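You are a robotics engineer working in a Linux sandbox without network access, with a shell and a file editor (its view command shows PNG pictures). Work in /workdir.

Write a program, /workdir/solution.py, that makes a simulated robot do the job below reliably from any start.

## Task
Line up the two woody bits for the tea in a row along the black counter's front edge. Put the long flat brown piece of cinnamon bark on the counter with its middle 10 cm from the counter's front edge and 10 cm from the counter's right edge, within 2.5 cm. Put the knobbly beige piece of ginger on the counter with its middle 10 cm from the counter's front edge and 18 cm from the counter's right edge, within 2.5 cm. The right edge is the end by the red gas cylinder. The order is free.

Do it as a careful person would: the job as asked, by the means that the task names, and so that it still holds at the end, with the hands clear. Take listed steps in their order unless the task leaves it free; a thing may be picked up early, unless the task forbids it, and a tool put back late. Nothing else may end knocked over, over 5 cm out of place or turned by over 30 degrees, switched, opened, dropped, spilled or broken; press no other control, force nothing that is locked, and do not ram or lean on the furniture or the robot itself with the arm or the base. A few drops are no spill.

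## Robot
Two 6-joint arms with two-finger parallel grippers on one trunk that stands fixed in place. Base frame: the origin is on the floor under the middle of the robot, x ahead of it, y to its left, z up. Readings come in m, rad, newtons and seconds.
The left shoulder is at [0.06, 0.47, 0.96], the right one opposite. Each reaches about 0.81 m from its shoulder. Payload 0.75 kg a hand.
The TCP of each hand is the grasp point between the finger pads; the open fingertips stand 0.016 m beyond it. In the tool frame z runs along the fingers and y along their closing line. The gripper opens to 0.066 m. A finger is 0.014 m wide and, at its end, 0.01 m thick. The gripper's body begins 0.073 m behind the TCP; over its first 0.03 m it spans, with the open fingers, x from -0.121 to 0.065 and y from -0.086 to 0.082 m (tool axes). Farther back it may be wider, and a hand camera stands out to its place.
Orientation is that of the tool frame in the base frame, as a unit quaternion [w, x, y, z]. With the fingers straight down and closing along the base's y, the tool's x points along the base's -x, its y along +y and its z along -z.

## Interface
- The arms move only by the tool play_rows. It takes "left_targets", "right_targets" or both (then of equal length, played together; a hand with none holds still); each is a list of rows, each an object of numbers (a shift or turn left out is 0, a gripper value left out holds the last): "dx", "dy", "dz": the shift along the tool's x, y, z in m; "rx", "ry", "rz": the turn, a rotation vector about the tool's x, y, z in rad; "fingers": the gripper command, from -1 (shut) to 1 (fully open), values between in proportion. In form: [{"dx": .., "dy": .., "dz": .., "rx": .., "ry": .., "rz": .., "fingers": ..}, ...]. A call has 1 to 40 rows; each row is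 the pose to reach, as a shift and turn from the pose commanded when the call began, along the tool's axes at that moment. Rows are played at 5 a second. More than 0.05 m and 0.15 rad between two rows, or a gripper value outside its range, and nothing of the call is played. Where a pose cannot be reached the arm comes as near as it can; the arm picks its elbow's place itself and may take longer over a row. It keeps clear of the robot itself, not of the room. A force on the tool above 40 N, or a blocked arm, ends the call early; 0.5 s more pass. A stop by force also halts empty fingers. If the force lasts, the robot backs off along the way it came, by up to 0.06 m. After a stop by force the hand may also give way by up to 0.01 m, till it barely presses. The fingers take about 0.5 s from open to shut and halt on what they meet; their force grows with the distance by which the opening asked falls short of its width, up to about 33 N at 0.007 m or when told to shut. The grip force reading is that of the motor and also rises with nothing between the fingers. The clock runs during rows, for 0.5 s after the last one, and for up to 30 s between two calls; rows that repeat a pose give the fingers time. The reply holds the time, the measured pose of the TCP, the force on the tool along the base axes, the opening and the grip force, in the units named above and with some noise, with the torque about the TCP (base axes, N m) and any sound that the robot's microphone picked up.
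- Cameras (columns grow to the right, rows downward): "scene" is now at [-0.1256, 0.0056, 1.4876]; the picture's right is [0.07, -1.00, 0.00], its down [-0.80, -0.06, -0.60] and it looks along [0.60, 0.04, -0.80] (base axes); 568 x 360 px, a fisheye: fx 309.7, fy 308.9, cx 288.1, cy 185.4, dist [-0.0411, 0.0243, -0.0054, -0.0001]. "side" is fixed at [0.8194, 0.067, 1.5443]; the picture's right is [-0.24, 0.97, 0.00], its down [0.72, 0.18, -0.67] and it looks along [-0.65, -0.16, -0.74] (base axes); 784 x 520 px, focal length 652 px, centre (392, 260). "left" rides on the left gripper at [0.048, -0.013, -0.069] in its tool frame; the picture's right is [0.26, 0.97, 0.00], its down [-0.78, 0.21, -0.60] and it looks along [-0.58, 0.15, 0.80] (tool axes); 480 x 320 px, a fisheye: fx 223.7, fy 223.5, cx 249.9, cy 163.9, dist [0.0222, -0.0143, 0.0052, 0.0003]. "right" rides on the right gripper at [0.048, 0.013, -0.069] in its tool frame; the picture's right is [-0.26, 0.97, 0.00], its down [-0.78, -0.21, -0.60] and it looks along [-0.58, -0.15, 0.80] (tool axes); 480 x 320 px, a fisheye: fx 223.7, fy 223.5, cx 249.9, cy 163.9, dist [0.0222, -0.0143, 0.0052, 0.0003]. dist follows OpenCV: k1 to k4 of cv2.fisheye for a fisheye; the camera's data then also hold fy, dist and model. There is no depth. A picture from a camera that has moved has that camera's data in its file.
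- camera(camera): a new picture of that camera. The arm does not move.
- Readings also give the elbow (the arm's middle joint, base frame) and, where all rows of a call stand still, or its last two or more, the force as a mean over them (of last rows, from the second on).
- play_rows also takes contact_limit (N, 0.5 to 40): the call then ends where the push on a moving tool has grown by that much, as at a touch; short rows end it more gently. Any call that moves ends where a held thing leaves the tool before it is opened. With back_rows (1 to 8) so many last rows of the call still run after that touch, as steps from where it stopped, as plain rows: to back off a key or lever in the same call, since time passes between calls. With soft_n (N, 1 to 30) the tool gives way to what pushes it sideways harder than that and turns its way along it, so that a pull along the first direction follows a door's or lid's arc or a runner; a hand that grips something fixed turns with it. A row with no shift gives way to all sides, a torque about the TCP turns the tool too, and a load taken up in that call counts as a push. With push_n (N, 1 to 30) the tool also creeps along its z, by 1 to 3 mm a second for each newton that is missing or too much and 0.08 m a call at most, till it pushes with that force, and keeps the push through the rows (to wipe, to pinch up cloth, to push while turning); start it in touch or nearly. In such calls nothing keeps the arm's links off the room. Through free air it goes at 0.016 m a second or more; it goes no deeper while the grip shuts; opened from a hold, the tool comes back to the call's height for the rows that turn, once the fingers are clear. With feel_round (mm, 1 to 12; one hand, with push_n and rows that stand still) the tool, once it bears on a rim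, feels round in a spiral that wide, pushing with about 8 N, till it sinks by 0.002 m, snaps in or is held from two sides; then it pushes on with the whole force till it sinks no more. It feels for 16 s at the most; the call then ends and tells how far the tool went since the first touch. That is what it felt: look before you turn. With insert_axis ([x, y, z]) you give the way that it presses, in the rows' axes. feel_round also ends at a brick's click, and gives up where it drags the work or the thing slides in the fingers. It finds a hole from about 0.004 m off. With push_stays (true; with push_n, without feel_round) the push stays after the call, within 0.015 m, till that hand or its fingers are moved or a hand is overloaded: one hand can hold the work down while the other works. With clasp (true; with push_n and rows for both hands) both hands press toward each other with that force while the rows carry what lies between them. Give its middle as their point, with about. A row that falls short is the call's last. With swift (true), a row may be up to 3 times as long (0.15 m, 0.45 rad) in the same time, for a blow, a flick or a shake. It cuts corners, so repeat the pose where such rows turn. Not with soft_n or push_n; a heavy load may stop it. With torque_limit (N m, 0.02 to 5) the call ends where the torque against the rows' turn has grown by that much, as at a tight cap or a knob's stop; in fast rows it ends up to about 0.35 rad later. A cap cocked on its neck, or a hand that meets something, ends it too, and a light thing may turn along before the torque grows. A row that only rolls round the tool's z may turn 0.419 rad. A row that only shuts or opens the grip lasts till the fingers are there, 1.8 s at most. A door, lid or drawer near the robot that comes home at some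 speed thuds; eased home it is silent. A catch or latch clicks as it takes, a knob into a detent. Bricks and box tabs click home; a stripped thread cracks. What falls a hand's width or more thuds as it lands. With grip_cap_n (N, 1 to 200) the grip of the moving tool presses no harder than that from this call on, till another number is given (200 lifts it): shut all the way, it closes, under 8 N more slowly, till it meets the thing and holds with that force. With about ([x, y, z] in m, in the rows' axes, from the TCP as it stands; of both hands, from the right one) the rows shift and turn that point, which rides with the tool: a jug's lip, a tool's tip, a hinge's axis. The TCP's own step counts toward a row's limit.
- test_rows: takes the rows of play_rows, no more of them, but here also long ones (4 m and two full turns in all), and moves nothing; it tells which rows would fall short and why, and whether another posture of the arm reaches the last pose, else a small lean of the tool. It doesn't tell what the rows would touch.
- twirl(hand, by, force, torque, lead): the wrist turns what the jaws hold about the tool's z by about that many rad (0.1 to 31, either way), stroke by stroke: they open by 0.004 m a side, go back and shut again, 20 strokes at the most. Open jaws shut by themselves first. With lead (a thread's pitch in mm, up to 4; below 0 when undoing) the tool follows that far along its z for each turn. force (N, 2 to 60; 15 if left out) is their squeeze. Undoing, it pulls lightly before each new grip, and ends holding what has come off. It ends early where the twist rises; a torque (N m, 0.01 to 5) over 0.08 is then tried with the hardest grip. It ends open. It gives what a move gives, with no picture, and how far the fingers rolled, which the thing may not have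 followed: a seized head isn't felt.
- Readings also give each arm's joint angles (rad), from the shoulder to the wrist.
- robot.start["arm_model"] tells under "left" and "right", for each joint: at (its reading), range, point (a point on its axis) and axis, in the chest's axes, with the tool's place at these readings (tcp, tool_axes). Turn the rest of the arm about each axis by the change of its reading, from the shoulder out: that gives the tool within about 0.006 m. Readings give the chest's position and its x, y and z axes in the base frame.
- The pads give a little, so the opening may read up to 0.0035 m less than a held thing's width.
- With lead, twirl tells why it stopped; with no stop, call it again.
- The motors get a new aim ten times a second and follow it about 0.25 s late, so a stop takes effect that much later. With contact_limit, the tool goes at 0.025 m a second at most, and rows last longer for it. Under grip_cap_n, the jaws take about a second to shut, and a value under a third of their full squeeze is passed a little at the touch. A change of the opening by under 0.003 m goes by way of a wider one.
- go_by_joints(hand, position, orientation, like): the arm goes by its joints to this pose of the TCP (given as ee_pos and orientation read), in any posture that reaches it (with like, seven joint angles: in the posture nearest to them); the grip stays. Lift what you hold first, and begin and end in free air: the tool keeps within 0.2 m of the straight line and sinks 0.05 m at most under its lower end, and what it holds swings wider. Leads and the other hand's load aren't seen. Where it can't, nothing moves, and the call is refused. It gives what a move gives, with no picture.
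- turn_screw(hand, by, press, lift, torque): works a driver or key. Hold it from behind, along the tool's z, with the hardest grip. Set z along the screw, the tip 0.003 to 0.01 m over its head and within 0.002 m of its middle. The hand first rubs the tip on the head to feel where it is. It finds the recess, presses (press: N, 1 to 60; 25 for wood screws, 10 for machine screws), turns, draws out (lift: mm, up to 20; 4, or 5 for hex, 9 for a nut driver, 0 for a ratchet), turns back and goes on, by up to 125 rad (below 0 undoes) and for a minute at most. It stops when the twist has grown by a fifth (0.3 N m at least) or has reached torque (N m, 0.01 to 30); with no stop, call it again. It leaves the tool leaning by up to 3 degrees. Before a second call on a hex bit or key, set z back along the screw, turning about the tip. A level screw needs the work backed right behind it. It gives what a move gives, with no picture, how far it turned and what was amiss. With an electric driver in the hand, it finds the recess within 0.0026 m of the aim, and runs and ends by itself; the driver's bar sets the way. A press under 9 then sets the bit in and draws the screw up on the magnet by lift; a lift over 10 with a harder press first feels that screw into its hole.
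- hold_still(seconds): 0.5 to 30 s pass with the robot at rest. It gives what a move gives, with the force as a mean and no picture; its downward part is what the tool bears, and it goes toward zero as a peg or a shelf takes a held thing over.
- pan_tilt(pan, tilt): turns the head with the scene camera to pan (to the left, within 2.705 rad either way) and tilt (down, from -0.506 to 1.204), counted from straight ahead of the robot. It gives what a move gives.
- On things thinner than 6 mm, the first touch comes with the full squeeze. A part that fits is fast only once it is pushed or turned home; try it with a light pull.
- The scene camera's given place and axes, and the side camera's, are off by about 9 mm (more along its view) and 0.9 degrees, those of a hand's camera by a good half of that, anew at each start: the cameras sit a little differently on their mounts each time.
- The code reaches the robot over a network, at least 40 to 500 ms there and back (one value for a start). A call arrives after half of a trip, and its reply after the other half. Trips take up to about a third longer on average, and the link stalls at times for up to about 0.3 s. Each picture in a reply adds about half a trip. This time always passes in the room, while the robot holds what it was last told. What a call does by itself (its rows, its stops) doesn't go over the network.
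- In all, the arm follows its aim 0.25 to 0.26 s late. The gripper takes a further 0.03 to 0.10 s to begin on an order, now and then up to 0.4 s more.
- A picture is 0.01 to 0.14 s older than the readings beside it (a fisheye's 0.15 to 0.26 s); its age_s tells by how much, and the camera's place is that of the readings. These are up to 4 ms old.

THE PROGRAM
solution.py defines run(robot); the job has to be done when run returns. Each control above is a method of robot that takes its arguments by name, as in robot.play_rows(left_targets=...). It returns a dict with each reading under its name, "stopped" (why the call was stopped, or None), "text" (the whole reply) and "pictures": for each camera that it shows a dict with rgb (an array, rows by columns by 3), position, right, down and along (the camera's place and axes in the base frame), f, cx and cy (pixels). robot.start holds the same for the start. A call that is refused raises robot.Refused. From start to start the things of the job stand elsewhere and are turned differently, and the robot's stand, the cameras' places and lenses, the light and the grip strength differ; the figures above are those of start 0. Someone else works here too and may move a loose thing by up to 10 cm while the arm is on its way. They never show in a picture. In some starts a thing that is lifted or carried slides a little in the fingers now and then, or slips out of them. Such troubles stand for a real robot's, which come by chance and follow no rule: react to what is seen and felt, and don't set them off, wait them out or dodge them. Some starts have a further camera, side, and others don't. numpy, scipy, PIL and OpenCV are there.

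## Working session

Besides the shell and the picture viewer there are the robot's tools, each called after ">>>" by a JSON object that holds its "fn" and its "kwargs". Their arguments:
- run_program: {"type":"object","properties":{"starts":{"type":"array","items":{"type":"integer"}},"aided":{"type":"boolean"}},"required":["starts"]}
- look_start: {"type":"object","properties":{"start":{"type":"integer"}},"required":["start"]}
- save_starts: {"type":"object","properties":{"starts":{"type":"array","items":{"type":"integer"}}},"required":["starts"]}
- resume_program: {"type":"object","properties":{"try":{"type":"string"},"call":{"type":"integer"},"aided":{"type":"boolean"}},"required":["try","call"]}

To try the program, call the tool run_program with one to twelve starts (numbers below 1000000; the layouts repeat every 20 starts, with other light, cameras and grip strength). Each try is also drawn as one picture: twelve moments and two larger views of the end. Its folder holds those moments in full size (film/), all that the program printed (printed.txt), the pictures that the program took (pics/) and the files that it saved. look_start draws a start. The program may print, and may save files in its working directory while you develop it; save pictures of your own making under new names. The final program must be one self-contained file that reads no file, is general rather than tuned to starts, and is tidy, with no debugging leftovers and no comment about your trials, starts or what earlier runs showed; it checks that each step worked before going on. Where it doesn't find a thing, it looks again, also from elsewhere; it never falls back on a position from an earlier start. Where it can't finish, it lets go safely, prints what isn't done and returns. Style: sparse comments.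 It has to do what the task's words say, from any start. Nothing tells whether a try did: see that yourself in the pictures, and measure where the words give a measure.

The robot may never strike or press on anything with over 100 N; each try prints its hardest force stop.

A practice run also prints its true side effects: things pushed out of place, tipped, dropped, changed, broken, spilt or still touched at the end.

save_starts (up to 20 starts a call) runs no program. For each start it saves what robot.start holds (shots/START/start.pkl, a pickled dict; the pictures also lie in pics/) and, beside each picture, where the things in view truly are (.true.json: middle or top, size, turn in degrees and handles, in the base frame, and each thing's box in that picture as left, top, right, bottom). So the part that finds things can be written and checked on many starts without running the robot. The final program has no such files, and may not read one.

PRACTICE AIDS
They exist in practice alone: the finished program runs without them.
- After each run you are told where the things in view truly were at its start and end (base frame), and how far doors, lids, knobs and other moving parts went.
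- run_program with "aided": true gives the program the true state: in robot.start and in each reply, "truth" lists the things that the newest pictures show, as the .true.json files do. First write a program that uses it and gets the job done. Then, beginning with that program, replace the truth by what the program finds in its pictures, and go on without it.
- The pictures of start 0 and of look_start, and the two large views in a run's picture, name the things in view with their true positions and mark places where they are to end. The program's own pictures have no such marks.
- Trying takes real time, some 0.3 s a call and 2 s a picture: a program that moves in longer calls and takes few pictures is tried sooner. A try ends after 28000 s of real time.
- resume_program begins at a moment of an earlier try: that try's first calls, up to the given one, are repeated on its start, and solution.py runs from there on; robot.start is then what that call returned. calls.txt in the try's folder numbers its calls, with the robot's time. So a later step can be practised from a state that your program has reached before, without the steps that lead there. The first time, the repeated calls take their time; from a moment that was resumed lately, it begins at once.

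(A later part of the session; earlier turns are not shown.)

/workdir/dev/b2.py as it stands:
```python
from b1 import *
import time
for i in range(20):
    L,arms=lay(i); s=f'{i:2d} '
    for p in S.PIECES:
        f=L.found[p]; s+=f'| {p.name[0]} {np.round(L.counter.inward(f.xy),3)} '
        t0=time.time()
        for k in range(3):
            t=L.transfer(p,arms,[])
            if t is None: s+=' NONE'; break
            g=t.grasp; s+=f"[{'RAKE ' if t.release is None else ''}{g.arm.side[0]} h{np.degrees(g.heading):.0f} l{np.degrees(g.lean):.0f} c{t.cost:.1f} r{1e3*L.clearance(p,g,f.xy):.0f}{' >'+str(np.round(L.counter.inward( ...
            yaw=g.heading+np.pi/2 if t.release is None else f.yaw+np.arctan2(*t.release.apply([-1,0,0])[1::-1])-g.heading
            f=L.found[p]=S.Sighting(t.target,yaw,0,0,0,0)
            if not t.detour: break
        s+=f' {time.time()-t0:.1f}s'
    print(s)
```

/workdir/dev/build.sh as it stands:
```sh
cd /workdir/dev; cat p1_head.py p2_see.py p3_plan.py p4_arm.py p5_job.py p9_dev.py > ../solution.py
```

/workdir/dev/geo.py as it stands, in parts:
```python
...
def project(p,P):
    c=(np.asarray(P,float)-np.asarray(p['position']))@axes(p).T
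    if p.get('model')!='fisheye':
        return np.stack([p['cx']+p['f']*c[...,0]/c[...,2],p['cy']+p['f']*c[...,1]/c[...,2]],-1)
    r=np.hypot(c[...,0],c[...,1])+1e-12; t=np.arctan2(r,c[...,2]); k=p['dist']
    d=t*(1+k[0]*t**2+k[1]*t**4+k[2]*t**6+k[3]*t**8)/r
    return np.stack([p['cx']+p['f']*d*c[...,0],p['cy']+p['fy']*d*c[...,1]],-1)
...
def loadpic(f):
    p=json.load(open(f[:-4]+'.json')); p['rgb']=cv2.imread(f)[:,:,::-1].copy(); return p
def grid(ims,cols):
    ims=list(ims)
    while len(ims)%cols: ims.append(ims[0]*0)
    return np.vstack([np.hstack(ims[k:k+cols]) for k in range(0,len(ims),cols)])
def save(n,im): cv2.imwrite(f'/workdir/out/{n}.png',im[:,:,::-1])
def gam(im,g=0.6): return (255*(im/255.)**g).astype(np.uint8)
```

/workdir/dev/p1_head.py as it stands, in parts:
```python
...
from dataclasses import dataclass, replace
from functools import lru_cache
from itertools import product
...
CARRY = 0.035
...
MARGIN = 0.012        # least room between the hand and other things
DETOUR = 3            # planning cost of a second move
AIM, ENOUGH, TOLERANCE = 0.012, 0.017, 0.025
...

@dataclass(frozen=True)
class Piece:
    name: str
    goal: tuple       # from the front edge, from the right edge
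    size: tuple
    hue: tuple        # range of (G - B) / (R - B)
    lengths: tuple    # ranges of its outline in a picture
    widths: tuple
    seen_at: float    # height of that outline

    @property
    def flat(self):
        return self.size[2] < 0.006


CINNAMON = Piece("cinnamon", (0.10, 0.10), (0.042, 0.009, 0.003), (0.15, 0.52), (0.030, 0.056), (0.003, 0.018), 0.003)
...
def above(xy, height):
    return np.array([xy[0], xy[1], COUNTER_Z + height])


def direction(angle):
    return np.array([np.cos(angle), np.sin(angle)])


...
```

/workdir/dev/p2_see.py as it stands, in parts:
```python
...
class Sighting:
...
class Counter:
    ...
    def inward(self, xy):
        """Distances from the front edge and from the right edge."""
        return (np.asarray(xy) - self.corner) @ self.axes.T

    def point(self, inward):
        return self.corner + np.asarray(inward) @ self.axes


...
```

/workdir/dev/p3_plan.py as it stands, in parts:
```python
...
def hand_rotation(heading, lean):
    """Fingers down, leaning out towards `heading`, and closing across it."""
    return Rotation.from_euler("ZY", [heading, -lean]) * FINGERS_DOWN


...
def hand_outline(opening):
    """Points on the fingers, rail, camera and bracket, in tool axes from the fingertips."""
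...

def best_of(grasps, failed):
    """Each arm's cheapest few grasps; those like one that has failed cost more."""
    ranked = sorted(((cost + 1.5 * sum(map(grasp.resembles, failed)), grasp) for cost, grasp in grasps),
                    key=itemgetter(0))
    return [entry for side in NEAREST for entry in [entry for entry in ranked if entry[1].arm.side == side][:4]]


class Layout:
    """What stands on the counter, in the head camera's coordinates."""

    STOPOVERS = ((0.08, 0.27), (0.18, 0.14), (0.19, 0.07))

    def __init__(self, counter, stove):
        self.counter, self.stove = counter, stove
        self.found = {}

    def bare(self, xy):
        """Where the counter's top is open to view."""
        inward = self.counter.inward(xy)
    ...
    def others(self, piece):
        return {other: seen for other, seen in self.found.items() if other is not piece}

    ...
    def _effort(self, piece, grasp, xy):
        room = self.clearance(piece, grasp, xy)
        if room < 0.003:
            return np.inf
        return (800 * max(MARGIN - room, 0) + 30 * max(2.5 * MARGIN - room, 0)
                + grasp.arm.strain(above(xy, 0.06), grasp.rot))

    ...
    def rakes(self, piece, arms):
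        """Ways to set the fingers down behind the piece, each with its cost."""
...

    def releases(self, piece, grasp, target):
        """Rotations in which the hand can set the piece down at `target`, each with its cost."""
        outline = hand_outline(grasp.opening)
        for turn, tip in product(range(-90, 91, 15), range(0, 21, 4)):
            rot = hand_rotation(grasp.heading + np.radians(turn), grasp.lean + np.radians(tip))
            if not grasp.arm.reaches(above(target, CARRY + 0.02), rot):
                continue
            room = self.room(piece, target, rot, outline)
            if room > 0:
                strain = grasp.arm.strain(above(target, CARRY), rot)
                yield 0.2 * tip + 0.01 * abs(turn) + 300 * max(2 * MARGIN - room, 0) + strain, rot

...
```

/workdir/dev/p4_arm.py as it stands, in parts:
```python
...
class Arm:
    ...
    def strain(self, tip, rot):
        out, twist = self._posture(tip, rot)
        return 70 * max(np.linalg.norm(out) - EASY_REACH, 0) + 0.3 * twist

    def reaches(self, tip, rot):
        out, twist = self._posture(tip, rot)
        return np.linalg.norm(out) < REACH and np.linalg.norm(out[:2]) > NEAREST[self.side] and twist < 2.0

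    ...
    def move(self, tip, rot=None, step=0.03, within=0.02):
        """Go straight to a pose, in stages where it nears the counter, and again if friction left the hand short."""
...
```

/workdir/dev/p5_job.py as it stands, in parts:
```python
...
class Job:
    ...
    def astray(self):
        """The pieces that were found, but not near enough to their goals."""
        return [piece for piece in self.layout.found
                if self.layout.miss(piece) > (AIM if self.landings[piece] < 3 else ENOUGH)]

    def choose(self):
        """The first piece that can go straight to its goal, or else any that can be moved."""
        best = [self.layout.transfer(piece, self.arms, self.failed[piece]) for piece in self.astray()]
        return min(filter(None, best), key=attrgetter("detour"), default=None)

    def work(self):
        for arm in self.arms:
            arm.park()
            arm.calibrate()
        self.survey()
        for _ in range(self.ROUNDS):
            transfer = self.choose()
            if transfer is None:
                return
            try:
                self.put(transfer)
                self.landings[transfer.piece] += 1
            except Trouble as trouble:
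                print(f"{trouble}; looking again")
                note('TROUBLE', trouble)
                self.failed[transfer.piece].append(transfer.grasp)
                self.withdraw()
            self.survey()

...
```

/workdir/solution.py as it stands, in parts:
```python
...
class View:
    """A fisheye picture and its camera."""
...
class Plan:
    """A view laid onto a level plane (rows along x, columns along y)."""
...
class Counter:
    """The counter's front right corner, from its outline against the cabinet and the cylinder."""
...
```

```bash
cd /workdir/dev; cat > ed.py <<'EOF'
def sub(f, a, b, n=1):
    s=open(f).read(); assert s.count(a)>=1, (f,a); open(f,'w').write(s.replace(a,b) if n==0 else s.replace(a,b,n))
def between(f, a, b, new):
    s=open(f).read(); i=s.index(a); j=s.index(b,i) if b else len(s); open(f,'w').write(s[:i]+new+s[j:])
EOF
python - <<'EOF'
from ed import *
sub('p1_head.py','import lru_cache','import cached_property, lru_cache')
sub('p3_plan.py','''    @property
    def rot(self):''','''    @cached_property
    def rot(self):''')
between('p3_plan.py','@dataclass\nclass Transfer','def best_of','''@dataclass
class Transfer:
    cost: float
    piece: Piece
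    grasp: Grasp
    target: np.ndarray
    yaw: float                  # of the piece, once there
    release: Rotation = None    # none: the piece is raked, not lifted


def cheapest(transfers):
    return min(transfers, key=attrgetter("cost"), default=None)


''')
sub('p3_plan.py','''def best_of(grasps, failed):''','''def best_of(grasps, failed=(), count=4):''')
sub('p3_plan.py','== side][:4]]','== side][:count]]')
sub('p3_plan.py','((0.08, 0.27), (0.18, 0.14), (0.19, 0.07))','((0.07, 0.16), (0.07, 0.20), (0.07, 0.24), (0.18, 0.13), (0.19, 0.07))')
between('p3_plan.py','    def releases',None,'''    def blocked(self, piece, xy):
        return any(np.linalg.norm(other.xy - xy) < 0.048 for other in self.others(piece).values())

    def carries(self, piece, pinches, yaw, target):
        """Ways to set the piece down at `target` after one of these pinches."""
        for (cost, grasp), turn, tip in product(pinches, range(-90, 91, 15), range(0, 21, 4)):
            rot = hand_rotation(grasp.heading + np.radians(turn), grasp.lean + np.radians(tip))
            if not grasp.arm.reaches(above(target, CARRY + 0.02), rot):
                continue
            room = self.room(piece, target, rot, hand_outline(grasp.opening))
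            if room > 0:
                more = 0.2 * tip + 0.01 * abs(turn) + 300 * max(2 * MARGIN - room, 0)
                more += grasp.arm.strain(above(target, CARRY), rot)
                yield Transfer(cost + more, piece, grasp, target, yaw + np.radians(turn), rot)

    def drags(self, piece, rakes):
        """Ways to rake the piece out to where a level hand has room for it."""
        for cost, grasp in rakes:
            for pull in np.arange(0.03, 0.11, 0.015):
                target = self.found[piece].xy - pull * direction(grasp.heading)
                if self.counter.inward(target).min() < 0.055 or self._effort(piece, grasp, target) > cost + 3:
                    break
                yield Transfer(cost + 3 * pull, piece, grasp, target, grasp.heading + np.pi / 2)

    def onward(self, first, arms):
        """What it will cost to get on to the goal after a first move."""
        pinches = best_of(self.pinches(first.piece, arms, first.target, first.yaw, (0, 10, 20)), count=1)
        last = cheapest(self.carries(first.piece, pinches, first.yaw, self.counter.point(first.piece.goal)))
        return min([cost + 6 for cost, _ in pinches] + [last.cost if last else 20])

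    def transfer(self, piece, arms, failed):
        """The best next move for the piece, if there is one: to its goal, or to an easier place on the way."""
        seen, goal = self.found[piece], self.counter.point(piece.goal)
        pinches = best_of(self.pinches(piece, arms, seen.xy, seen.yaw), failed)
        ways = [] if self.blocked(piece, goal) else list(self.carries(piece, pinches, seen.yaw, goal))
        if all(way.cost > DETOUR + 1 for way in ways):
            firsts = [cheapest(self.carries(piece, pinches[::2], seen.yaw, xy)) for xy in self.counter.point(self.STOPOVERS)
                      if not self.blocked(piece, xy) and np.linalg.norm(xy - seen.xy) > 0.03]
            if piece.flat:
                firsts += self.drags(piece, best_of(self.rakes(piece, arms), failed, 3))
            ways += [replace(first, cost=first.cost + DETOUR + self.onward(first, arms)) for first in firsts if first]
        return cheapest(ways)
''')
sub('p1_head.py','DETOUR = 3  ','DETOUR = 2  ')
between('p5_job.py','    def choose','    def work','''    def choose(self):
        """The next move: for the first piece whose goal is free and which is not too hard to get at."""
        layout = self.layout
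        ways = []
        for piece in sorted(self.astray(), key=lambda piece: layout.blocked(piece, layout.counter.point(piece.goal))):
            ways.append(layout.transfer(piece, self.arms, self.failed[piece]))
            if ways[-1] and ways[-1].cost < 15:
                break
        return cheapest(filter(None, ways))

''')
sub('b2.py',"if t.detour else","if det else"); sub('b2.py',"if not t.detour","if not det")
sub('b2.py',"            g=t.grasp;","            det=np.linalg.norm(L.counter.inward(t.target)-p.goal)>1e-4; g=t.grasp;")
sub('b2.py',"S.Sighting(t.target,yaw","S.Sighting(t.target,t.yaw")
EOF
sh build.sh; python b2.py
```

```text
 0 | c [0.153 0.24 ] [RAKE r h30 l30 c4.9 r41 >[0.075 0.195]][r h120 l0 c0.6 r44] 3.6s| g [0.197 0.029] [r h3 l0 c0.5 r72] 0.2s
 1 | c [0.139 0.335] [RAKE l h10 l25 c7.2 r32 >[0.065 0.322]][l h-80 l0 c2.7 r31] 1.7s| g [0.211 0.171] [r h49 l20 c3.5 r42] 1.6s
 2 | c [0.054 0.39 ] [l h-70 l0 c2.5 r39] 0.2s| g [0.183 0.205] [l h25 l20 c2.1 r15] 0.4s
 3 | c [0.072 0.22 ] [r h110 l0 c1.5 r37] 0.3s| g [0.161 0.161] [r h-2 l5 c1.2 r17] 0.4s
 4 | c [0.133 0.227] [RAKE l h20 l10 c6.0 r30 >[0.077 0.206]][l h-70 l0 c2.5 r38] 3.9s| g [0.169 0.046] [r h111 l10 c1.0 r47] 0.5s
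 5 | c [0.081 0.325] [l h-70 l0 c3.1 r12] 1.5s| g [0.175 0.187] [r h65 l20 c1.0 r46] 0.4s
 6 | c [0.071 0.42 ] [l h-70 l0 c2.8 r22] 0.2s| g [0.182 0.197] [r h65 l20 c1.8 r43] 0.4s
 7 | c [0.136 0.341] [RAKE l h10 l25 c8.4 r35 >[0.062 0.328]][l h-80 l5 c4.0 r36] 2.0s| g [0.159 0.145] [l h-31 l20 c1.9 r15] 0.4s
 8 | c [0.063 0.214] [r h110 l0 c0.9 r47] 0.3s| g [0.177 0.094] [r h90 l0 c0.4 r35] 0.5s
 9 | c [0.091 0.319] [RAKE l h20 l10 c5.7 r35 >[0.063 0.309]][l h-70 l0 c2.5 r30] 1.8s| g [0.222 0.058] [r h109 l10 c1.0 r80] 0.5s
10 | c [0.126 0.253] [RAKE l h20 l10 c7.4 r30 >[0.07  0.232]][l h-70 l5 c3.8 r35] 4.4s| g [0.192 0.018] [r h92 l10 c1.7 r72] 0.2s
11 | c [0.094 0.361] [RAKE l h10 l10 c5.8 r34 >[0.064 0.356]][l h-80 l0 c2.7 r32] 1.2s| g [0.149 0.066] [r h7 l5 c1.7 r24] 0.4s
12 | c [0.108 0.232] [RAKE l h30 l10 c4.0 r34 >[0.056 0.202]][r h120 l0 c0.6 r58] 2.6s| g [0.224 0.089] [r h-4 l0 c0.6 r85] 0.4s
13 | c [0.132 0.377] [RAKE l h10 l20 c10.4 r31 >[0.058 0.364]][l h-80 l0 c4.7 r38 >[0.07 0.2 ]][r h100 l5 c1.7 r41] 2.3s| g [0.161 0.142] [r h1 l10 c2.0 r35] 0.4s
14 | c [0.095 0.176] [r h110 l0 c0.5 r31] 0.3s| g [0.165 0.056] [r h-23 l0 c0.8 r55] 0.4s
15 | c [0.097 0.333] [RAKE l h10 l10 c5.9 r33 >[0.067 0.328]][l h-80 l0 c2.7 r29] 1.5s| g [0.225 0.129] [r h85 l20 c1.8 r70] 0.4s
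16 | c [0.121 0.233] [RAKE l h20 l10 c5.7 r32 >[0.079 0.218]][l h-70 l0 c2.5 r31] 3.8s| g [0.175 0.08 ] [r h-2 l10 c1.2 r50] 0.5s
17 | c [0.085 0.412] [l h-70 l10 c3.2 r14] 1.3s| g [0.196 0.223] [r h72 l30 c4.9 r25] 2.3s
18 | c [0.106 0.27 ] [RAKE l h20 l10 c5.6 r32 >[0.064 0.255]][l h-70 l0 c2.5 r33] 4.0s| g [0.193 0.082] [r h25 l10 c0.8 r51] 0.5s
19 | c [0.092 0.184] [r h110 l0 c0.5 r30] 0.4s| g [0.186 0.043] [r h140 l0 c0.9 r71] 0.3s
```

>>> {"fn": "run_program", "kwargs": {"starts": [0,41,27,13,10,12], "aided": true}}

```text
start 0: the program ran to its end; ended at 235 s after 188 calls; force stops 0; side effects: none; picture: runs/015_start0/film.png
truly, at the start (base frame, m): cinnamon bark piece middle [0.353, 0.04, 0.852], turned -70.0 degrees; right counter end top [0.4, -0.07, 0.85], turned -90.0 degrees; ginger piece middle [0.397, -0.171, 0.857], turned 3.0 degrees; right burner knob middle [0.387, 0.247, 0.906], turned to 0.0 degrees (shut 0.0, open 165.0); right pan support middle [0.565, 0.229, 0.953], turned -92.0 degrees; gas hose middle [0.679, -0.238, 0.743]; gas stove middle [0.559, 0.356, 0.906], turned -92.0 degrees
truly, at the end (base frame, m): cinnamon bark piece middle [0.295, -0.103, 0.852], turned -61.0 degrees; right counter end top [0.4, -0.07, 0.85], turned -90.0 degrees; ginger piece middle [0.299, -0.021, 0.857], turned -9.0 degrees; gas stove middle [0.559, 0.356, 0.906], turned -92.0 degrees; right pan support middle [0.565, 0.229, 0.953], turned -92.0 degrees; left pan support middle [0.573, 0.499, 0.953], turned -92.0 degrees; right burner knob middle [0.387, 0.247, 0.906], turned to 0.0 degrees (shut 0.0, open 165.0); left burner knob middle [0.395, 0.517, 0.906], turned to 0.0 degrees (shut 0.0, open 165.0);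 marble pestle middle [0.385, 0.69, 0.865], turned -134.0 degrees; gas hose middle [0.679, -0.238, 0.743]
truly, parts that move: right burner knob turns from 0 (shut) to 165 (open) degrees: 0 at the start, 0 to 0 on the way, 0 at the end; left burner knob turns from 0 (shut) to 165 (open) degrees: 0 at the start, 0 to 0 on the way, 0 at the end; right pantry cupboard door turns from 0 (shut) to 108 (open) degrees: 0 at the start, 0 to 0 on the way, 0 at the end; gas regulator switch turns from 0 (shut) to 90 (open) degrees: 90 at the start, 90 to 90 on the way, 90 at the end
The cinnamon lies 0.1 cm from its place.
The ginger lies 0.3 cm from its place.

start 41: the program ran to its end; ended at 256 s after 196 calls; force stops 0; side effects: none; picture: runs/015_start41/film.png
truly, at the start (base frame, m): cinnamon bark piece middle [0.339, 0.185, 0.852], turned -70.0 degrees; right counter end top [0.4, -0.02, 0.85], turned -90.0 degrees; ginger piece middle [0.411, 0.021, 0.857], turned 129.0 degrees; right burner knob middle [0.387, 0.297, 0.906], turned to 0.0 degrees (shut 0.0, open 165.0); right pan support middle [0.565, 0.279, 0.953], turned -92.0 degrees; gas stove middle [0.559, 0.406, 0.906], turned -92.0 degrees; left burner knob middle [0.395, 0.567, 0.906], turned to 0.0 degrees (shut 0.0, open 165.0); gas hose middle [0.679, -0.188, 0.743]
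truly, at the end (base frame, m): cinnamon bark piece middle [0.302, -0.051, 0.852], turned -77.0 degrees; right counter end top [0.4, -0.02, 0.85], turned -90.0 degrees; ginger piece middle [0.303, 0.029, 0.857], turned 129.0 degrees; right pan support middle [0.565, 0.279, 0.953], turned -92.0 degrees; right burner knob middle [0.387, 0.297, 0.906], turned to 0.0 degrees (shut 0.0, open 165.0); gas stove middle [0.559, 0.406, 0.906], turned -92.0 degrees; left pan support middle [0.573, 0.549, 0.953], turned -92.0 degrees; left burner knob middle [0.395, 0.567, 0.906], turned to 0.0 degrees (shut 0.0, open 165.0); gas hose middle [0.679, -0.188, 0.743]
truly, parts that move: right burner knob turns from 0 (shut) to 165 (open) degrees: 0 at the start, 0 to 0 on the way, 0 at the end; left burner knob turns from 0 (shut) to 165 (open) degrees: 0 at the start, 0 to 0 on the way, 0 at the end; right pantry cupboard door turns from 0 (shut) to 108 (open) degrees: 0 at the start, 0 to 0 on the way, 0 at the end
The cinnamon lies 0.1 cm from its place.
The ginger lies 0.2 cm from its place.

start 27: the program ran to its end; ended at 342 s after 292 calls; force stops 0; side effects: none; picture: runs/015_start27/film.png
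truly, at the start (base frame, m): cinnamon bark piece middle [0.386, 0.191, 0.852], turned -70.0 degrees; right counter end top [0.45, -0.02, 0.85], turned -90.0 degrees; ginger piece middle [0.409, -0.005, 0.857], turned -11.0 degrees; right burner knob middle [0.437, 0.297, 0.906], turned to 0.0 degrees (shut 0.0, open 165.0); right pan support middle [0.615, 0.279, 0.953], turned -92.0 degrees; gas stove middle [0.609, 0.406, 0.906], turned -92.0 degrees
truly, at the end (base frame, m): cinnamon bark piece middle [0.36, -0.045, 0.852], turned -64.0 degrees; right counter end top [0.45, -0.02, 0.85], turned -90.0 degrees; ginger piece middle [0.354, 0.03, 0.857], turned 6.0 degrees; right burner knob middle [0.437, 0.297, 0.906], turned to 0.0 degrees (shut 0.0, open 165.0); right pan support middle [0.615, 0.279, 0.953], turned -92.0 degrees; gas stove middle [0.609, 0.406, 0.906], turned -92.0 degrees; left pan support middle [0.623, 0.549, 0.953], turned -92.0 degrees; left burner knob middle [0.445, 0.567, 0.906], turned to 0.0 degrees (shut 0.0, open 165.0); marble pestle middle [0.435, 0.74, 0.865], turned -134.0 degrees
truly, parts that move: right burner knob turns from 0 (shut) to 165 (open) degrees: 0 at the start, 0 to 0 on the way, 0 at the end; left burner knob turns from 0 (shut) to 165 (open) degrees: 0 at the start, 0 to 0 on the way, 0 at the end; right pantry cupboard door turns from 0 (shut) to 108 (open) degrees: 0 at the start, 0 to 0 on the way, 0 at the end
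stopped in row 4 (right hand): the held thing left the tool; the commanded pose is now the measured one; looking again
the cinnamon is not in the fingers; looking again
The cinnamon lies 1.0 cm from its place.
The ginger lies 0.2 cm from its place.

start 13: the program ran to its end; ended at 418 s after 316 calls; force stops 0; side effects: none; picture: runs/015_start13/film.png
truly, at the start (base frame, m): cinnamon bark piece middle [0.382, 0.177, 0.852], turned -70.0 degrees; right counter end top [0.45, -0.07, 0.85], turned -90.0 degrees; ginger piece middle [0.411, -0.058, 0.857], turned 151.0 degrees; right burner knob middle [0.437, 0.247, 0.906], turned to 0.0 degrees (shut 0.0, open 165.0); right pan support middle [0.615, 0.229, 0.953], turned -92.0 degrees; gas stove middle [0.609, 0.356, 0.906], turned -92.0 degrees; left burner knob middle [0.445, 0.517, 0.906], turned to 0.0 degrees (shut 0.0, open 165.0)
truly, at the end (base frame, m): cinnamon bark piece middle [0.346, -0.099, 0.852], turned -118.0 degrees; right counter end top [0.45, -0.07, 0.85], turned -90.0 degrees; ginger piece middle [0.348, -0.021, 0.857], turned -123.0 degrees; right burner knob middle [0.437, 0.247, 0.906], turned to 0.0 degrees (shut 0.0, open 165.0); right pan support middle [0.615, 0.229, 0.953], turned -92.0 degrees; gas stove middle [0.609, 0.356, 0.906], turned -92.0 degrees; left burner knob middle [0.445, 0.517, 0.906], turned to 0.0 degrees (shut 0.0, open 165.0); left pan support middle [0.623, 0.499, 0.953], turned -92.0 degrees; marble pestle middle [0.435, 0.69, 0.865], turned -134.0 degrees; gas hose middle [0.729, -0.238, 0.743]
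truly, parts that move: right burner knob turns from 0 (shut) to 165 (open) degrees: 0 at the start, 0 to 0 on the way, 0 at the end; left burner knob turns from 0 (shut) to 165 (open) degrees: 0 at the start, 0 to 0 on the way, 0 at the end; right pantry cupboard door turns from 0 (shut) to 108 (open) degrees: 0 at the start, 0 to 0 on the way, 0 at the end
The cinnamon lies 0.5 cm from its place.
The ginger lies 0.1 cm from its place.

start 10: the program ran to its end; ended at 272 s after 212 calls; force stops 0; side effects: none; picture: runs/015_start10/film.png
truly, at the start (base frame, m): cinnamon bark piece middle [0.376, 0.103, 0.852], turned -70.0 degrees; right counter end top [0.45, -0.02, 0.85], turned -90.0 degrees; ginger piece middle [0.442, -0.132, 0.857], turned -88.0 degrees; right burner knob middle [0.437, 0.297, 0.906], turned to 0.0 degrees (shut 0.0, open 165.0); right pan support middle [0.615, 0.279, 0.953], turned -92.0 degrees
truly, at the end (base frame, m): cinnamon bark piece middle [0.349, -0.061, 0.852], turned -65.0 degrees; right counter end top [0.45, -0.02, 0.85], turned -90.0 degrees; ginger piece middle [0.344, 0.031, 0.857], turned -115.0 degrees; right burner knob middle [0.437, 0.297, 0.906], turned to 0.0 degrees (shut 0.0, open 165.0); right pan support middle [0.615, 0.279, 0.953], turned -92.0 degrees; gas stove middle [0.609, 0.406, 0.906], turned -92.0 degrees; left pan support middle [0.623, 0.549, 0.953], turned -92.0 degrees; left burner knob middle [0.445, 0.566, 0.906], turned to 0.0 degrees (shut 0.0, open 165.0)
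truly, parts that move: right burner knob turns from 0 (shut) to 165 (open) degrees: 0 at the start, 0 to 0 on the way, 0 at the end; left burner knob turns from 0 (shut) to 165 (open) degrees: 0 at the start, 0 to 0 on the way, 0 at the end; right pantry cupboard door turns from 0 (shut) to 108 (open) degrees: 0 at the start, 0 to 0 on the way, 0 at the end; gas regulator switch turns from 0 (shut) to 90 (open) degrees: 90 at the start, 90 to 90 on the way, 90 at the end
The cinnamon lies 0.7 cm from its place.
The ginger lies 0.5 cm from its place.

start 12: the program ran to its end; ended at 212 s after 186 calls; force stops 0; side effects: none; picture: runs/015_start12/film.png
truly, at the start (base frame, m): cinnamon bark piece middle [0.308, 0.032, 0.852], turned -70.0 degrees; right counter end top [0.4, -0.07, 0.85], turned -90.0 degrees; ginger piece middle [0.424, -0.111, 0.857], turned 176.0 degrees; right burner knob middle [0.387, 0.247, 0.906], turned to 0.0 degrees (shut 0.0, open 165.0); right pan support middle [0.565, 0.229, 0.953], turned -92.0 degrees; gas hose middle [0.679, -0.239, 0.743]; gas stove middle [0.559, 0.356, 0.906], turned -92.0 degrees
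truly, at the end (base frame, m): cinnamon bark piece middle [0.295, -0.102, 0.852], turned -59.0 degrees; right counter end top [0.4, -0.07, 0.85], turned -90.0 degrees; ginger piece middle [0.299, -0.023, 0.857], turned -175.0 degrees; gas stove middle [0.559, 0.356, 0.906], turned -92.0 degrees; right pan support middle [0.565, 0.229, 0.953], turned -92.0 degrees; right burner knob middle [0.387, 0.247, 0.906], turned to 0.0 degrees (shut 0.0, open 165.0); left pan support middle [0.573, 0.499, 0.953], turned -92.0 degrees; left burner knob middle [0.395, 0.516, 0.906], turned to 0.0 degrees (shut 0.0, open 165.0); gas hose middle [0.679, -0.239, 0.743]; marble pestle middle [0.385, 0.69, 0.865], turned -134.0 degrees
truly, parts that move: right burner knob turns from 0 (shut) to 165 (open) degrees: 0 at the start, 0 to 0 on the way, 0 at the end; left burner knob turns from 0 (shut) to 165 (open) degrees: 0 at the start, 0 to 0 on the way, 0 at the end; right pantry cupboard door turns from 0 (shut) to 108 (open) degrees: 0 at the start, 0 to 0 on the way, 0 at the end; gas regulator switch turns from 0 (shut) to 90 (open) degrees: 90 at the start, 90 to 90 on the way, 90 at the end
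The cinnamon lies 0.4 cm from its place.
The ginger lies 0.3 cm from its place.
```

```bash
cd /workdir/dev; python summ.py 015; for s in 0 41 27 13 10 12; do echo == $s; grep -E '^(floor|behind|drag|down)' /workdir/runs/015_start$s/notes.txt | head -4 | cut -c1-120 | tr '\n' '|'; echo; done;  grep -v '^look' /workdir/runs/015_start27/notes.txt | cut -c1-190 | sed -n 9,44p
```

```text
015_start0 F15 cRr25 
   MOVED 61 cinnamon [0.353, 0.04, 0.852] -70.0 -> [0.301, 0.014, 0.852] -61.0 180
   MOVED 64 cinnamon [0.297, 0.012, 0.852] -60.0 -> [0.288, 0.007, 0.852] -59.0 180
   cRw0(7) gRw0(20)
015_start10 F17 cLr10 
   MOVED 58 cinnamon [0.376, 0.103, 0.852] -70.0 -> [0.338, 0.089, 0.852] -75.0 0
   MOVED 61 cinnamon [0.334, 0.088, 0.852] -68.0 -> [0.328, 0.086, 0.852] -68.0 0
   cLw5(6) gRw10'(21)
015_start12 F16 cRr20 
   MOVED 58 cinnamon [0.308, 0.032, 0.852] -70.0 -> [0.267, 0.009, 0.852] -53.0 180
   cRw0(7) gRw5(22)
015_start13 F21 cLr35 
   MOVED 64 cinnamon [0.382, 0.177, 0.852] -70.0 -> [0.359, 0.17, 0.852] -66.0 180
   MOVED 67 cinnamon [0.358, 0.17, 0.852] -67.0 -> [0.345, 0.17, 0.852] -73.0 180
   cLr10 
   MOVED 130 cinnamon [0.345, 0.17, 0.852] -73.0 -> [0.287, 0.161, 0.852] -116.0 180
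   cLw0(6) cRw5(7) gRw15(20)
015_start27 F22 gRw20 
   MOVED 40 ginger p [0.409, -0.005, 0.857] -11.0 -> [0.418, -0.006, 0.857] 19.0 1
  (19) 
   MOVED 42 ginger p [0.417, -0.007, 0.857] 19.0 -> [0.416, -0.013, 0.857] 20.0 0
   STOP 42 stopped in row 4 (right hand): the held thing left the tool; the commanded pose is now the [2.7, 5.1, 1.4]
   TROUBLE stopped in row 4 (right hand): the held thing left the tool; the commanded pose is now the measured on
   gRw15(26) cLr25 
   MOVED 179 cinnamon [0.386, 0.191, 0.852] -70.0 -> [0.322, 0.167, 0.852] -74.0 180
   cLw10(5) 
   TROUBLE the cinnamon is not in the fingers
   cLw10(6)
015_start41 F25 cLr25 
   MOVED 64 cinnamon [0.339, 0.185, 0.852] -70.0 -> [0.292, 0.173, 0.852] -73.0 180
   MOVED 67 cinnamon [0.288, 0.173, 0.852] -75.0 -> [0.276, 0.175, 0.852] -77.0 180
   cLw10(6) gRe20 
   MOVED 161 ginger p [0.411, 0.021, 0.857] 129.0 -> [0.407, 0.024, 0.857] 129.0 0
  (26)
cinnamon goal err mean [1.5 3. ] sd [2.2 1.4] max [4.  5.2] 6
ginger goal err mean [1. 1.] sd [2.7 1.9] max [4.1 3.8] 6
{('c', 'rake', True): [5, 0], ('c', 'wide', False): [7, 1], ('g', 'wide', False): [3, 0], ('c', 'rake', False): [2, 0], ('g', 'wide', True): [2, 1], ('g', 'end', True): [1, 0]}
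== 0
floor 0.8453 0.8504|down [0.3623 0.0476 0.8535] -0.0071 0.0011|behind [0.3686 0.0525 0.8535] [0.3684 0.0522]|drag [0.3121 0.0148 0.8538] 15.2|
== 41
floor 0.8474 0.8497|down [0.3493 0.193  0.8528] -0.003 -0.0002|behind [0.3613 0.1917 0.8524] [0.3608 0.1924]|drag [0.3073 0.1924 0.8533] 19.0|
== 27
floor 0.8533 0.8513|down [0.4087 0.0033 0.8538] 0.0025 -0.0008|floor 0.8496 0.8484|down [ 0.4191 -0.0081  0.8503] 0.0015 0.0004|
== 13
floor 0.8536 0.8483|down [0.3891 0.1925 0.8526] 0.0086 0.0013|behind [0.411  0.1938 0.8524] [0.4106 0.1941]|drag [0.3832 0.1942 0.8538] 22.1|
== 10
floor 0.8491 0.8513|down [0.376  0.107  0.8525] -0.0015 -0.0005|behind [0.3909 0.1122 0.852 ] [0.3912 0.1114]|drag [0.3459 0.0989 0.8524] 8.1|
== 12
floor 0.8505 0.8534|down [0.3087 0.0402 0.8558] -0.0043 -0.0004|behind [0.319  0.0455 0.8553] [0.3186 0.0456]|drag [0.2768 0.0166 0.8555] 10.4|
shut [0.4104 0.0007 0.8538] 0.0191 [0.0093 0.0059]
  MOVED 42 ginger p [0.417, -0.007, 0.857] 19.0 -> [0.416, -0.013, 0.857] 20.0 0
  STOP 42 stopped in row 4 (right hand): the held thing left the tool; the commanded pose is now the [2.7, 5.1, 1.4]
TROUBLE stopped in row 4 (right hand): the held thing left the tool; the commanded pose is now the measured one
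touch 12.7/-3 12.8/-2 12.9/1 12.9/3 13.1/3 12.9/3 12.9/6 12.9/6 12.9/10 12.6/12 12.9/-0 [2.1956 2.0289]
survey 62 [ 0.2441 -0.148 ] [0.338  0.4205] cinnamon 0.1277 0.3357 yaw 111 s16 err -8.3 -5.3 ; ginger 0.1658 0.1369 yaw -168 s33 err -2.2 0.9 ;
grasp ginger right [52.3258 15.    ] wide cost 1.6994 room 0.053 to [0.1  0.18] [ 52.3258 -15.    ]
tilt [1.3696 2.6785 0.0094] turn [ 1.6803 -0.5391  1.9136] rise -0.0004 scatter 0.0002 [[ 0.4162 -0.0081] yaw -160 25x18 h0.62 s69] [ 0.3936 -0.0354  0.9341]
tilt [ 1.186   2.7397 -2.9287] turn [-0.2519  0.0968 -2.9317] rise -0.0004 scatter 0.0002 [[ 0.4174 -0.0099] yaw -155 26x19 h0.62 s67] [ 0.4113 -0.0145  0.8853]
touch 17.6/-1 17.6/2 18.0/5 16.2/3 15.1/6 10.7/6 8.4/5 7.4/5 6.2/5 5.4/6 4.3/6 1.7/6 0.3/9 0.3/13 0.3/13 0.2/18 0.3/4 [0.3293 0.0698]
floor 0.8496 0.8484
down [ 0.4191 -0.0081  0.8503] 0.0015 0.0004
shut [ 0.4182 -0.0069  0.8501] 0.0255 [0.0087 0.0029]
touch 23.3/1 21.6/1 21.0/-0 19.8/2 19.6/2 19.0/3 17.1/3 15.3/3 14.1/4 14.0/3 13.5/4 12.7/5 10.9/4 10.2/5 8.7/5 7.4/6 4.6/4 3.4/4 3.3/6 1.7/9 1.6/11 1.6/13 1.6/12 1.5/16 1.6/4 [0.7839 2.4251]
placed [0.3538 0.0375 0.8516] [0.353  0.0351] 0.0255
survey 135 [ 0.2452 -0.1484] [0.3387 0.4199] cinnamon 0.1280 0.3357 yaw 111 s16 err -8.0 -5.3 ; ginger 0.1004 0.1779 yaw -172 s38 err -3.6 -2.1 ;
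grasp cinnamon left [ 1.312 25.   ] rake cost 20.6404 room 0.0226 to [0.068  0.3346] False
tilt [-4.9736  5.2326 -0.5173] turn [-4.9736  5.2326 -0.5173] rise -0.0077 scatter 0.0008 [[0.4024 0.1682] yaw 101 44x10 h0.38 s45] [0.3024 0.1822 0.9352]
tilt [-4.8318  6.2566  6.1453] turn [0.4438 1.3157 6.5932] rise -0.0058 scatter 0.0009 [[0.397  0.1807] yaw 103 45x9 h0.39 s50] [0.3835 0.1741 0.8851]
touch 13.4/2 11.8/2 10.0/4 10.1/5 9.7/8 9.7/10 9.8/13 9.9/0 [ 0.6133 -0.7433]
floor 0.8442 0.8569
down [0.4037 0.1799 0.8599] -0.0145 -0.001
touch 15.1/-9 16.2/-6 16.7/-3 16.9/-2 17.6/-2 18.1/1 18.2/3 18.6/3 18.0/6 16.2/6 13.4/5 10.7/6 9.2/6 8.8/9 8.8/9 8.6/14 8.8/2 [ 1.1649 -1.2898]
behind [0.405  0.1776 0.8588] [0.4038 0.1789]
  MOVED 179 cinnamon [0.386, 0.191, 0.852] -70.0 -> [0.322, 0.167, 0.852] -74.0 180
drag [0.3711 0.1772 0.8589] 19.7
raked [0.3672 0.1755 0.8994]
survey 189 [ 0.2441 -0.1485] [0.3378 0.4209] cinnamon 0.0663 0.3130 yaw 108 s17 err -5.7 -4.0 ; ginger 0.1011 0.1783 yaw -173 s39 err -2.9 -1.7 ;
grasp cinnamon left [-52.2041  10.    ] wide cost 7.9658 room 0.0111 to [0.1 0.1] [-52.2041 -14.    ]
tilt [-2.411   6.9029  0.0946] turn [ 2.0525  0.5112 -6.1933] rise -0.001 scatter 0.0005 [[0.3214 0.1605] yaw 106 39x7 h0.40 s74] [0.3038 0.1769 0.9359]
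tilt [-3.1434  6.6297  4.0352] turn [-0.4942 -0.1874  3.9797] rise -0.0029 scatter 0.001 [[0.3237 0.16  ] yaw 98 40x7 h0.40 s78] [0.3175 0.1664 0.8852]
touch 18.2/-1 17.3/4 16.3/4 14.9/5 14.0/6 12.0/8 10.2/6 7.8/7 5.6/6 4.4/6 2.5/8 2.5/14 2.4/22 2.5/4 [ 0.4182 -0.4641]
floor 0.8471 0.8513
down [0.3252 0.1583 0.8525] -0.0041 -0.0006
shut [0.3238 0.1592 0.8535] 0.0051 [ 0.0111 -0.0016]
TROUBLE the cinnamon is not in the fingers
```

```bash
cd /workdir/dev; grep -h '^survey' /workdir/runs/01[2-5]*/notes.txt /dev/null | awk '{print}' | python -c "
import sys,re,numpy as np
seen=set()
for l in sys.stdin:
    m=re.match(r'survey (\d+) \[(.*?)\] \[(.*?)\] cinnamon (\S+) (\S+) yaw \S+ s\S+ err (\S+) (\S+)',l)
    if m and int(m[1])<12: b=np.array(m[3].split(),float); print(np.round((b-(0.365,0.429))*1e3), m[6], m[7], end=' | ')
"; echo; sed -n 1,8p /workdir/runs/015_start27/notes.txt | grep -v ^look | cut -c1-200;  grep -v '^look' /workdir/runs/015_start27/notes.txt | cut -c1-190 | sed -n 5,8p; ls /workdir/runs/015_start27/pics/*.png /workdir/runs/015_start41/pics/*.png | xargs -n1 basename | tr '\n' ' '
```

```text
[-5.  6.] 3.4 3.0 | [-17.  -8.] -3.5 -7.7 | [-22. -12.] -3.6 -1.7 | [ 6. 13.] 1.1 10.7 | [ 8. 11.] 0.6 5.5 | [-12.   1.] -1.0 2.9 | [-4. 10.] -1.9 8.0 | [-6.  1.] -0.9 1.3 | [  21. -255.] 5.4 6.6 | [-6.  1.] 1.5 3.2 | [-2.  5.] 0.1 4.2 | [-7.  2.] -0.4 2.4 | [ 5. 13.] -0.2 7.4 | [ 6. 16.] 3.5 8.4 | [-6. -0.] -3.1 -1.3 | [-2.  4.] -2.1 2.4 | [-27.  -7.] -8.0 -6.3 | [-12.   8.] -1.5 2.1 | [-4. 13.] -3.0 5.8 | [-11.  -1.] -2.8 0.4 | [-10.   6.] -4.8 3.0 | [-4.  6.] 3.4 2.8 | [-4. 11.] -1.5 7.9 | [-6.  0.] 1.5 3.2 | [-13.   5.] -3.7 0.7 | [-26.  -9.] -7.9 -5.2 | [-10.   0.] -2.4 0.6 | 
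survey 9 [ 0.2452 -0.1484] [0.3393 0.4203] cinnamon 0.1281 0.3358 yaw 111 s16 err -7.9 -5.2 ; ginger 0.1551 0.1445 yaw 176 s33 err -3.9 -0.5 ;
grasp ginger right [15.7897 20.    ] wide cost 1.6896 room 0.0309 to [0.1  0.18] [ 15.7897 -20.    ]
tilt [0.1796 1.0615 0.0586] turn [0.1796 1.0615 0.0586] rise -0.0008 scatter 0.0001 [[0.4132 0.0052] yaw 179 29x18 h0.61 s68] [ 0.3485 -0.0144  0.9367]
tilt [-0.2657  3.1942 -1.9494] turn [-0.4649  2.1358 -2.0003] rise 0.0033 scatter 0.0003 [[0.405  0.0011] yaw 177 28x18 h0.60 s65] [0.4037 0.001  0.8863]
touch 21.4/-0 19.8/1 17.0/-0 15.7/2 15.0/2 13.0/4 13.2/6 11.7/6 8.8/5 6.1/6 5.9/5 4.3/5 3.8/9 3.8/12 3.8/4 [0.975  0.7455]
floor 0.8533 0.8513
down [0.4087 0.0033 0.8538] 0.0025 -0.0008
  MOVED 40 ginger p [0.409, -0.005, 0.857] -11.0 -> [0.418, -0.006, 0.857] 19.0 1
000_left.png 000_right.png 000_scene.png 000_side.png 003_right.png 007_left.png 010_scene.png 015_right.png 017_right.png 019_right.png 023_right.png 026_right.png 045_right.png 073_scene.png 078_right.png 080_right.png 082_right.png 086_right.png 089_right.png 110_right.png 158_scene.png 162_left.png 165_left.png 167_left.png 170_left.png 173_left.png 183_left.png 208_left.png 218_scene.png 222_left.png 224_left.png 226_left.png 230_left.png 233_left.png 249_left.png 263_scene.png 267_left.png 269_left.png 271_left.png 274_left.png 278_left.png 294_left.png 328_scene.png 000_left.png 000_right.png 000_scene.png 000_side.png 003_right.png 007_left.png 010_scene.png 015_left.png 017_left.png 020_left.png 023_left.png 027_left.png 046_left.png 078_left.png 087_scene.png 092_left.png 094_left.png 096_left.png 100_left.png 103_left.png 122_left.png 157_scene.png 161_right.png 164_right.png 166_right.png 169_right.png 172_right.png 187_right.png 226_scene.png 
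```

```bash
cd /workdir/dev; grep -E '^survey [0-9]+ \[[^]]*\] \[0.3[0-9]* +0.[0-3]' /workdir/runs/01*/notes.txt | cut -c1-200; python - <<'EOF'
from geo import *
fs=['015_start27/pics/045_right','015_start27/pics/183_left','015_start27/pics/208_left','015_start27/pics/249_left','015_start41/pics/046_left','015_start41/pics/078_left']
ims=[cv2.resize(gam(cv2.imread('/workdir/runs/'+f+'.png')[:,:,::-1],0.7)[40:300,90:410],None,fx=1.25,fy=1.25,interpolation=cv2.INTER_CUBIC) for f in fs]
save('show',grid(ims,3))
EOF
```

```text
/workdir/runs/013_start20/notes.txt:survey 9 [ 0.2083 -0.1988] [0.3857 0.1742] cinnamon 0.1584 0.2466 yaw 111 s14 err 5.4 6.6 ; ginger 0.2047 0.0335 yaw 179 s34 err 7.7 4.5 ;
/workdir/runs/013_start20/notes.txt:survey 73 [ 0.2083 -0.1988] [0.3857 0.1742] cinnamon 0.0986 0.1035 yaw 111 s26 err 3.6 5.5 ; ginger 0.2048 0.0334 yaw 180 s34 err 7.8 4.4 ;
/workdir/runs/013_start20/notes.txt:survey 114 [ 0.2083 -0.1988] [0.3837 0.1722] cinnamon 0.1130 0.1007 yaw 86 s27 err 5.0 3.7 ; ginger 0.2035 0.0335 yaw -165 s34 err 6.5 4.5 ;
/workdir/runs/013_start20/notes.txt:survey 238 [ 0.2083 -0.1988] [0.3852 0.1737] cinnamon 0.1034 0.0986 yaw 69 s28 err 5.4 5.6 ; ginger 0.2041 0.0334 yaw -173 s35 err 7.1 4.4 ;
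/workdir/runs/013_start20/notes.txt:survey 299 [ 0.2083 -0.1988] [0.3857 0.1742] cinnamon 0.1010 0.0949 yaw 68 s28 err 5.0 4.9 ; ginger 0.2048 0.0333 yaw 180 s34 err 7.8 4.3 ;
/workdir/runs/013_start20/notes.txt:survey 306 [ 0.2083 -0.1988] [0.3857 0.1742] cinnamon 0.1010 0.0949 yaw 68 s28 err 5.0 4.9 ; ginger 0.2047 0.0334 yaw 180 s34 err 7.7 4.4 ;
/workdir/runs/013_start20/notes.txt:survey 313 [ 0.2083 -0.1988] [0.3857 0.1732] cinnamon 0.1010 0.0950 yaw 68 s28 err 5.0 5.0 ; ginger 0.2046 0.0334 yaw 179 s35 err 7.6 4.4 ;
/workdir/runs/013_start20/notes.txt:survey 378 [ 0.2083 -0.1988] [0.3857 0.1742] cinnamon 0.1010 0.0948 yaw 68 s28 err 5.0 4.8 ; ginger 0.0955 0.1786 yaw 180 s38 err 4.5 5.6 ;
/workdir/runs/013_start20/notes.txt:survey 421 [ 0.2083 -0.1988] [0.3847 0.1742] cinnamon 0.1010 0.0950 yaw 68 s28 err 5.0 5.0 ; ginger 0.0923 0.1766 yaw 175 s43 err 4.3 5.6 ;
/workdir/runs/013_start20/notes.txt:survey 479 [ 0.2083 -0.1988] [0.3857 0.1742] cinnamon 0.1005 0.0948 yaw 67 s27 err 4.5 4.8 ; ginger 0.0924 0.1766 yaw 174 s42 err 4.4 5.6 ;
/workdir/runs/013_start20/notes.txt:survey 535 [ 0.2083 -0.1988] [0.3852 0.1727] cinnamon 0.0993 0.0924 yaw 70 s28 err 5.3 4.4 ; ginger 0.0922 0.1767 yaw 174 s42 err 4.2 5.7 ;
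/workdir/runs/013_start20/notes.txt:survey 719 [ 0.2083 -0.1988] [0.3857 0.1722] cinnamon 0.0959 0.0849 yaw 70 s27 err 4.9 3.9 ; ginger 0.0906 0.1705 yaw 171 s40 err 4.6 5.5 ;
/workdir/runs/013_start20/notes.txt:survey 767 [ 0.2083 -0.1988] [0.3857 0.1732] cinnamon 0.0960 0.0853 yaw 70 s27 err 5.0 4.3 ; ginger 0.0267 0.1435 yaw 109 s47 err 5.7 3.5 ;
/workdir/runs/013_start20/notes.txt:survey 894 [ 0.2083 -0.1988] [0.3857 0.1742] cinnamon 0.1015 0.1034 yaw 65 s27 err 5.5 5.4 ; ginger 0.0987 0.1802 yaw 160 s32 err 4.7 5.2 ;
/workdir/runs/013_start20/notes.txt:survey 956 [ 0.2083 -0.1988] [0.3857 0.1742] cinnamon 0.1015 0.1033 yaw 65 s27 err 5.5 5.3 ; ginger 0.1021 0.1778 yaw 162 s35 err 5.1 4.8 ;
```

View /workdir/out/show.png

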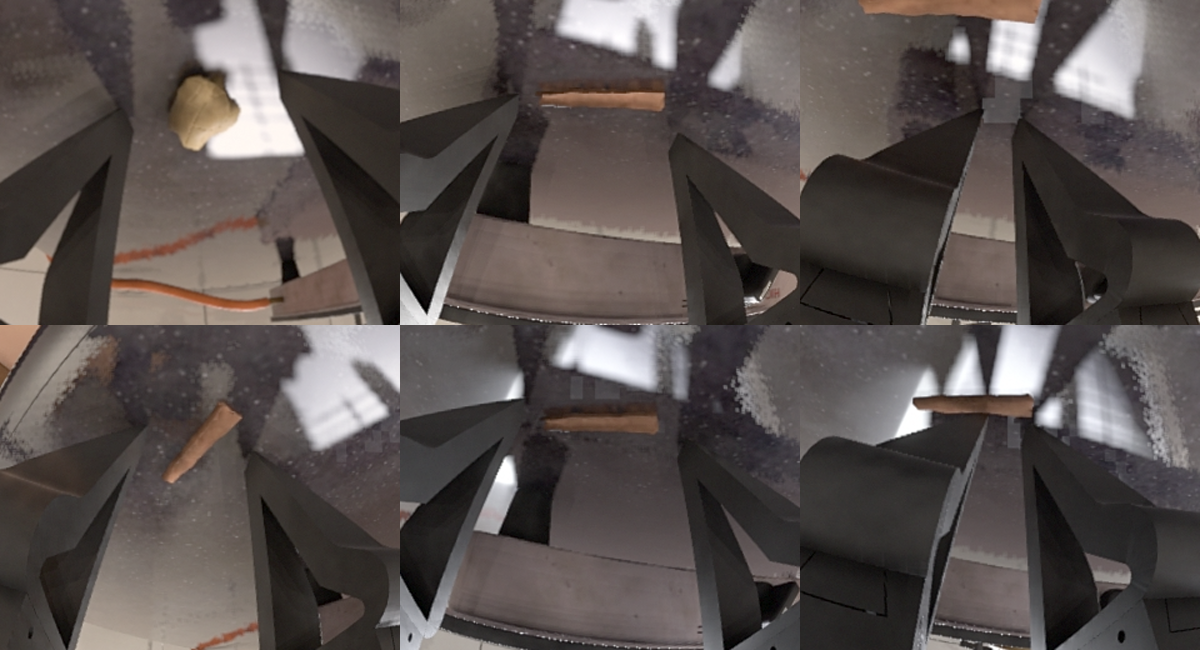

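```bash
cd /workdir/dev; cat > b3.py <<'EOF'
import sys; sys.path.insert(0,'/workdir')
from geo import *
import solution as S
from scipy import ndimage
ims=[]
for r in ('013_start20','015_start27','015_start0','014_start19'):
    p=loadpic(f'/workdir/runs/{r}/pics/010_scene.png'); v=S.View(p); C=S.Counter(v)
    plan=S.Plan(v,C.point((0.2,0.15)),C.point((0.55,0.85)),0.95,0.002)
    uv=v.project(np.dstack([plan.xy,np.full(plan.xy.shape[:2],0.95)])).astype(np.float32)
    im=gam(cv2.remap(p['rgb'],uv[...,0],uv[...,1],cv2.INTER_LINEAR),0.7)
    brass=np.minimum(plan.tint[...,0],1.6*plan.tint[...,1])/(plan.grey+20)
    score=ndimage.gaussian_filter(brass,7)-ndimage.median_filter(brass[::4,::4],17).repeat(4,0).repeat(4,1)[:len(brass),:brass.shape[1]]
    g=lambda a: np.repeat(np.clip(a*255,0,255).astype(np.uint8)[...,None],3,2)
    ims+=[cv2.resize(x[::-1,::-1],(350,175)) for x in (im,g(brass*1.5),g(score*3))]
save('show',grid(ims,3))
EOF
python b3.py
```

```text
(no output)
```

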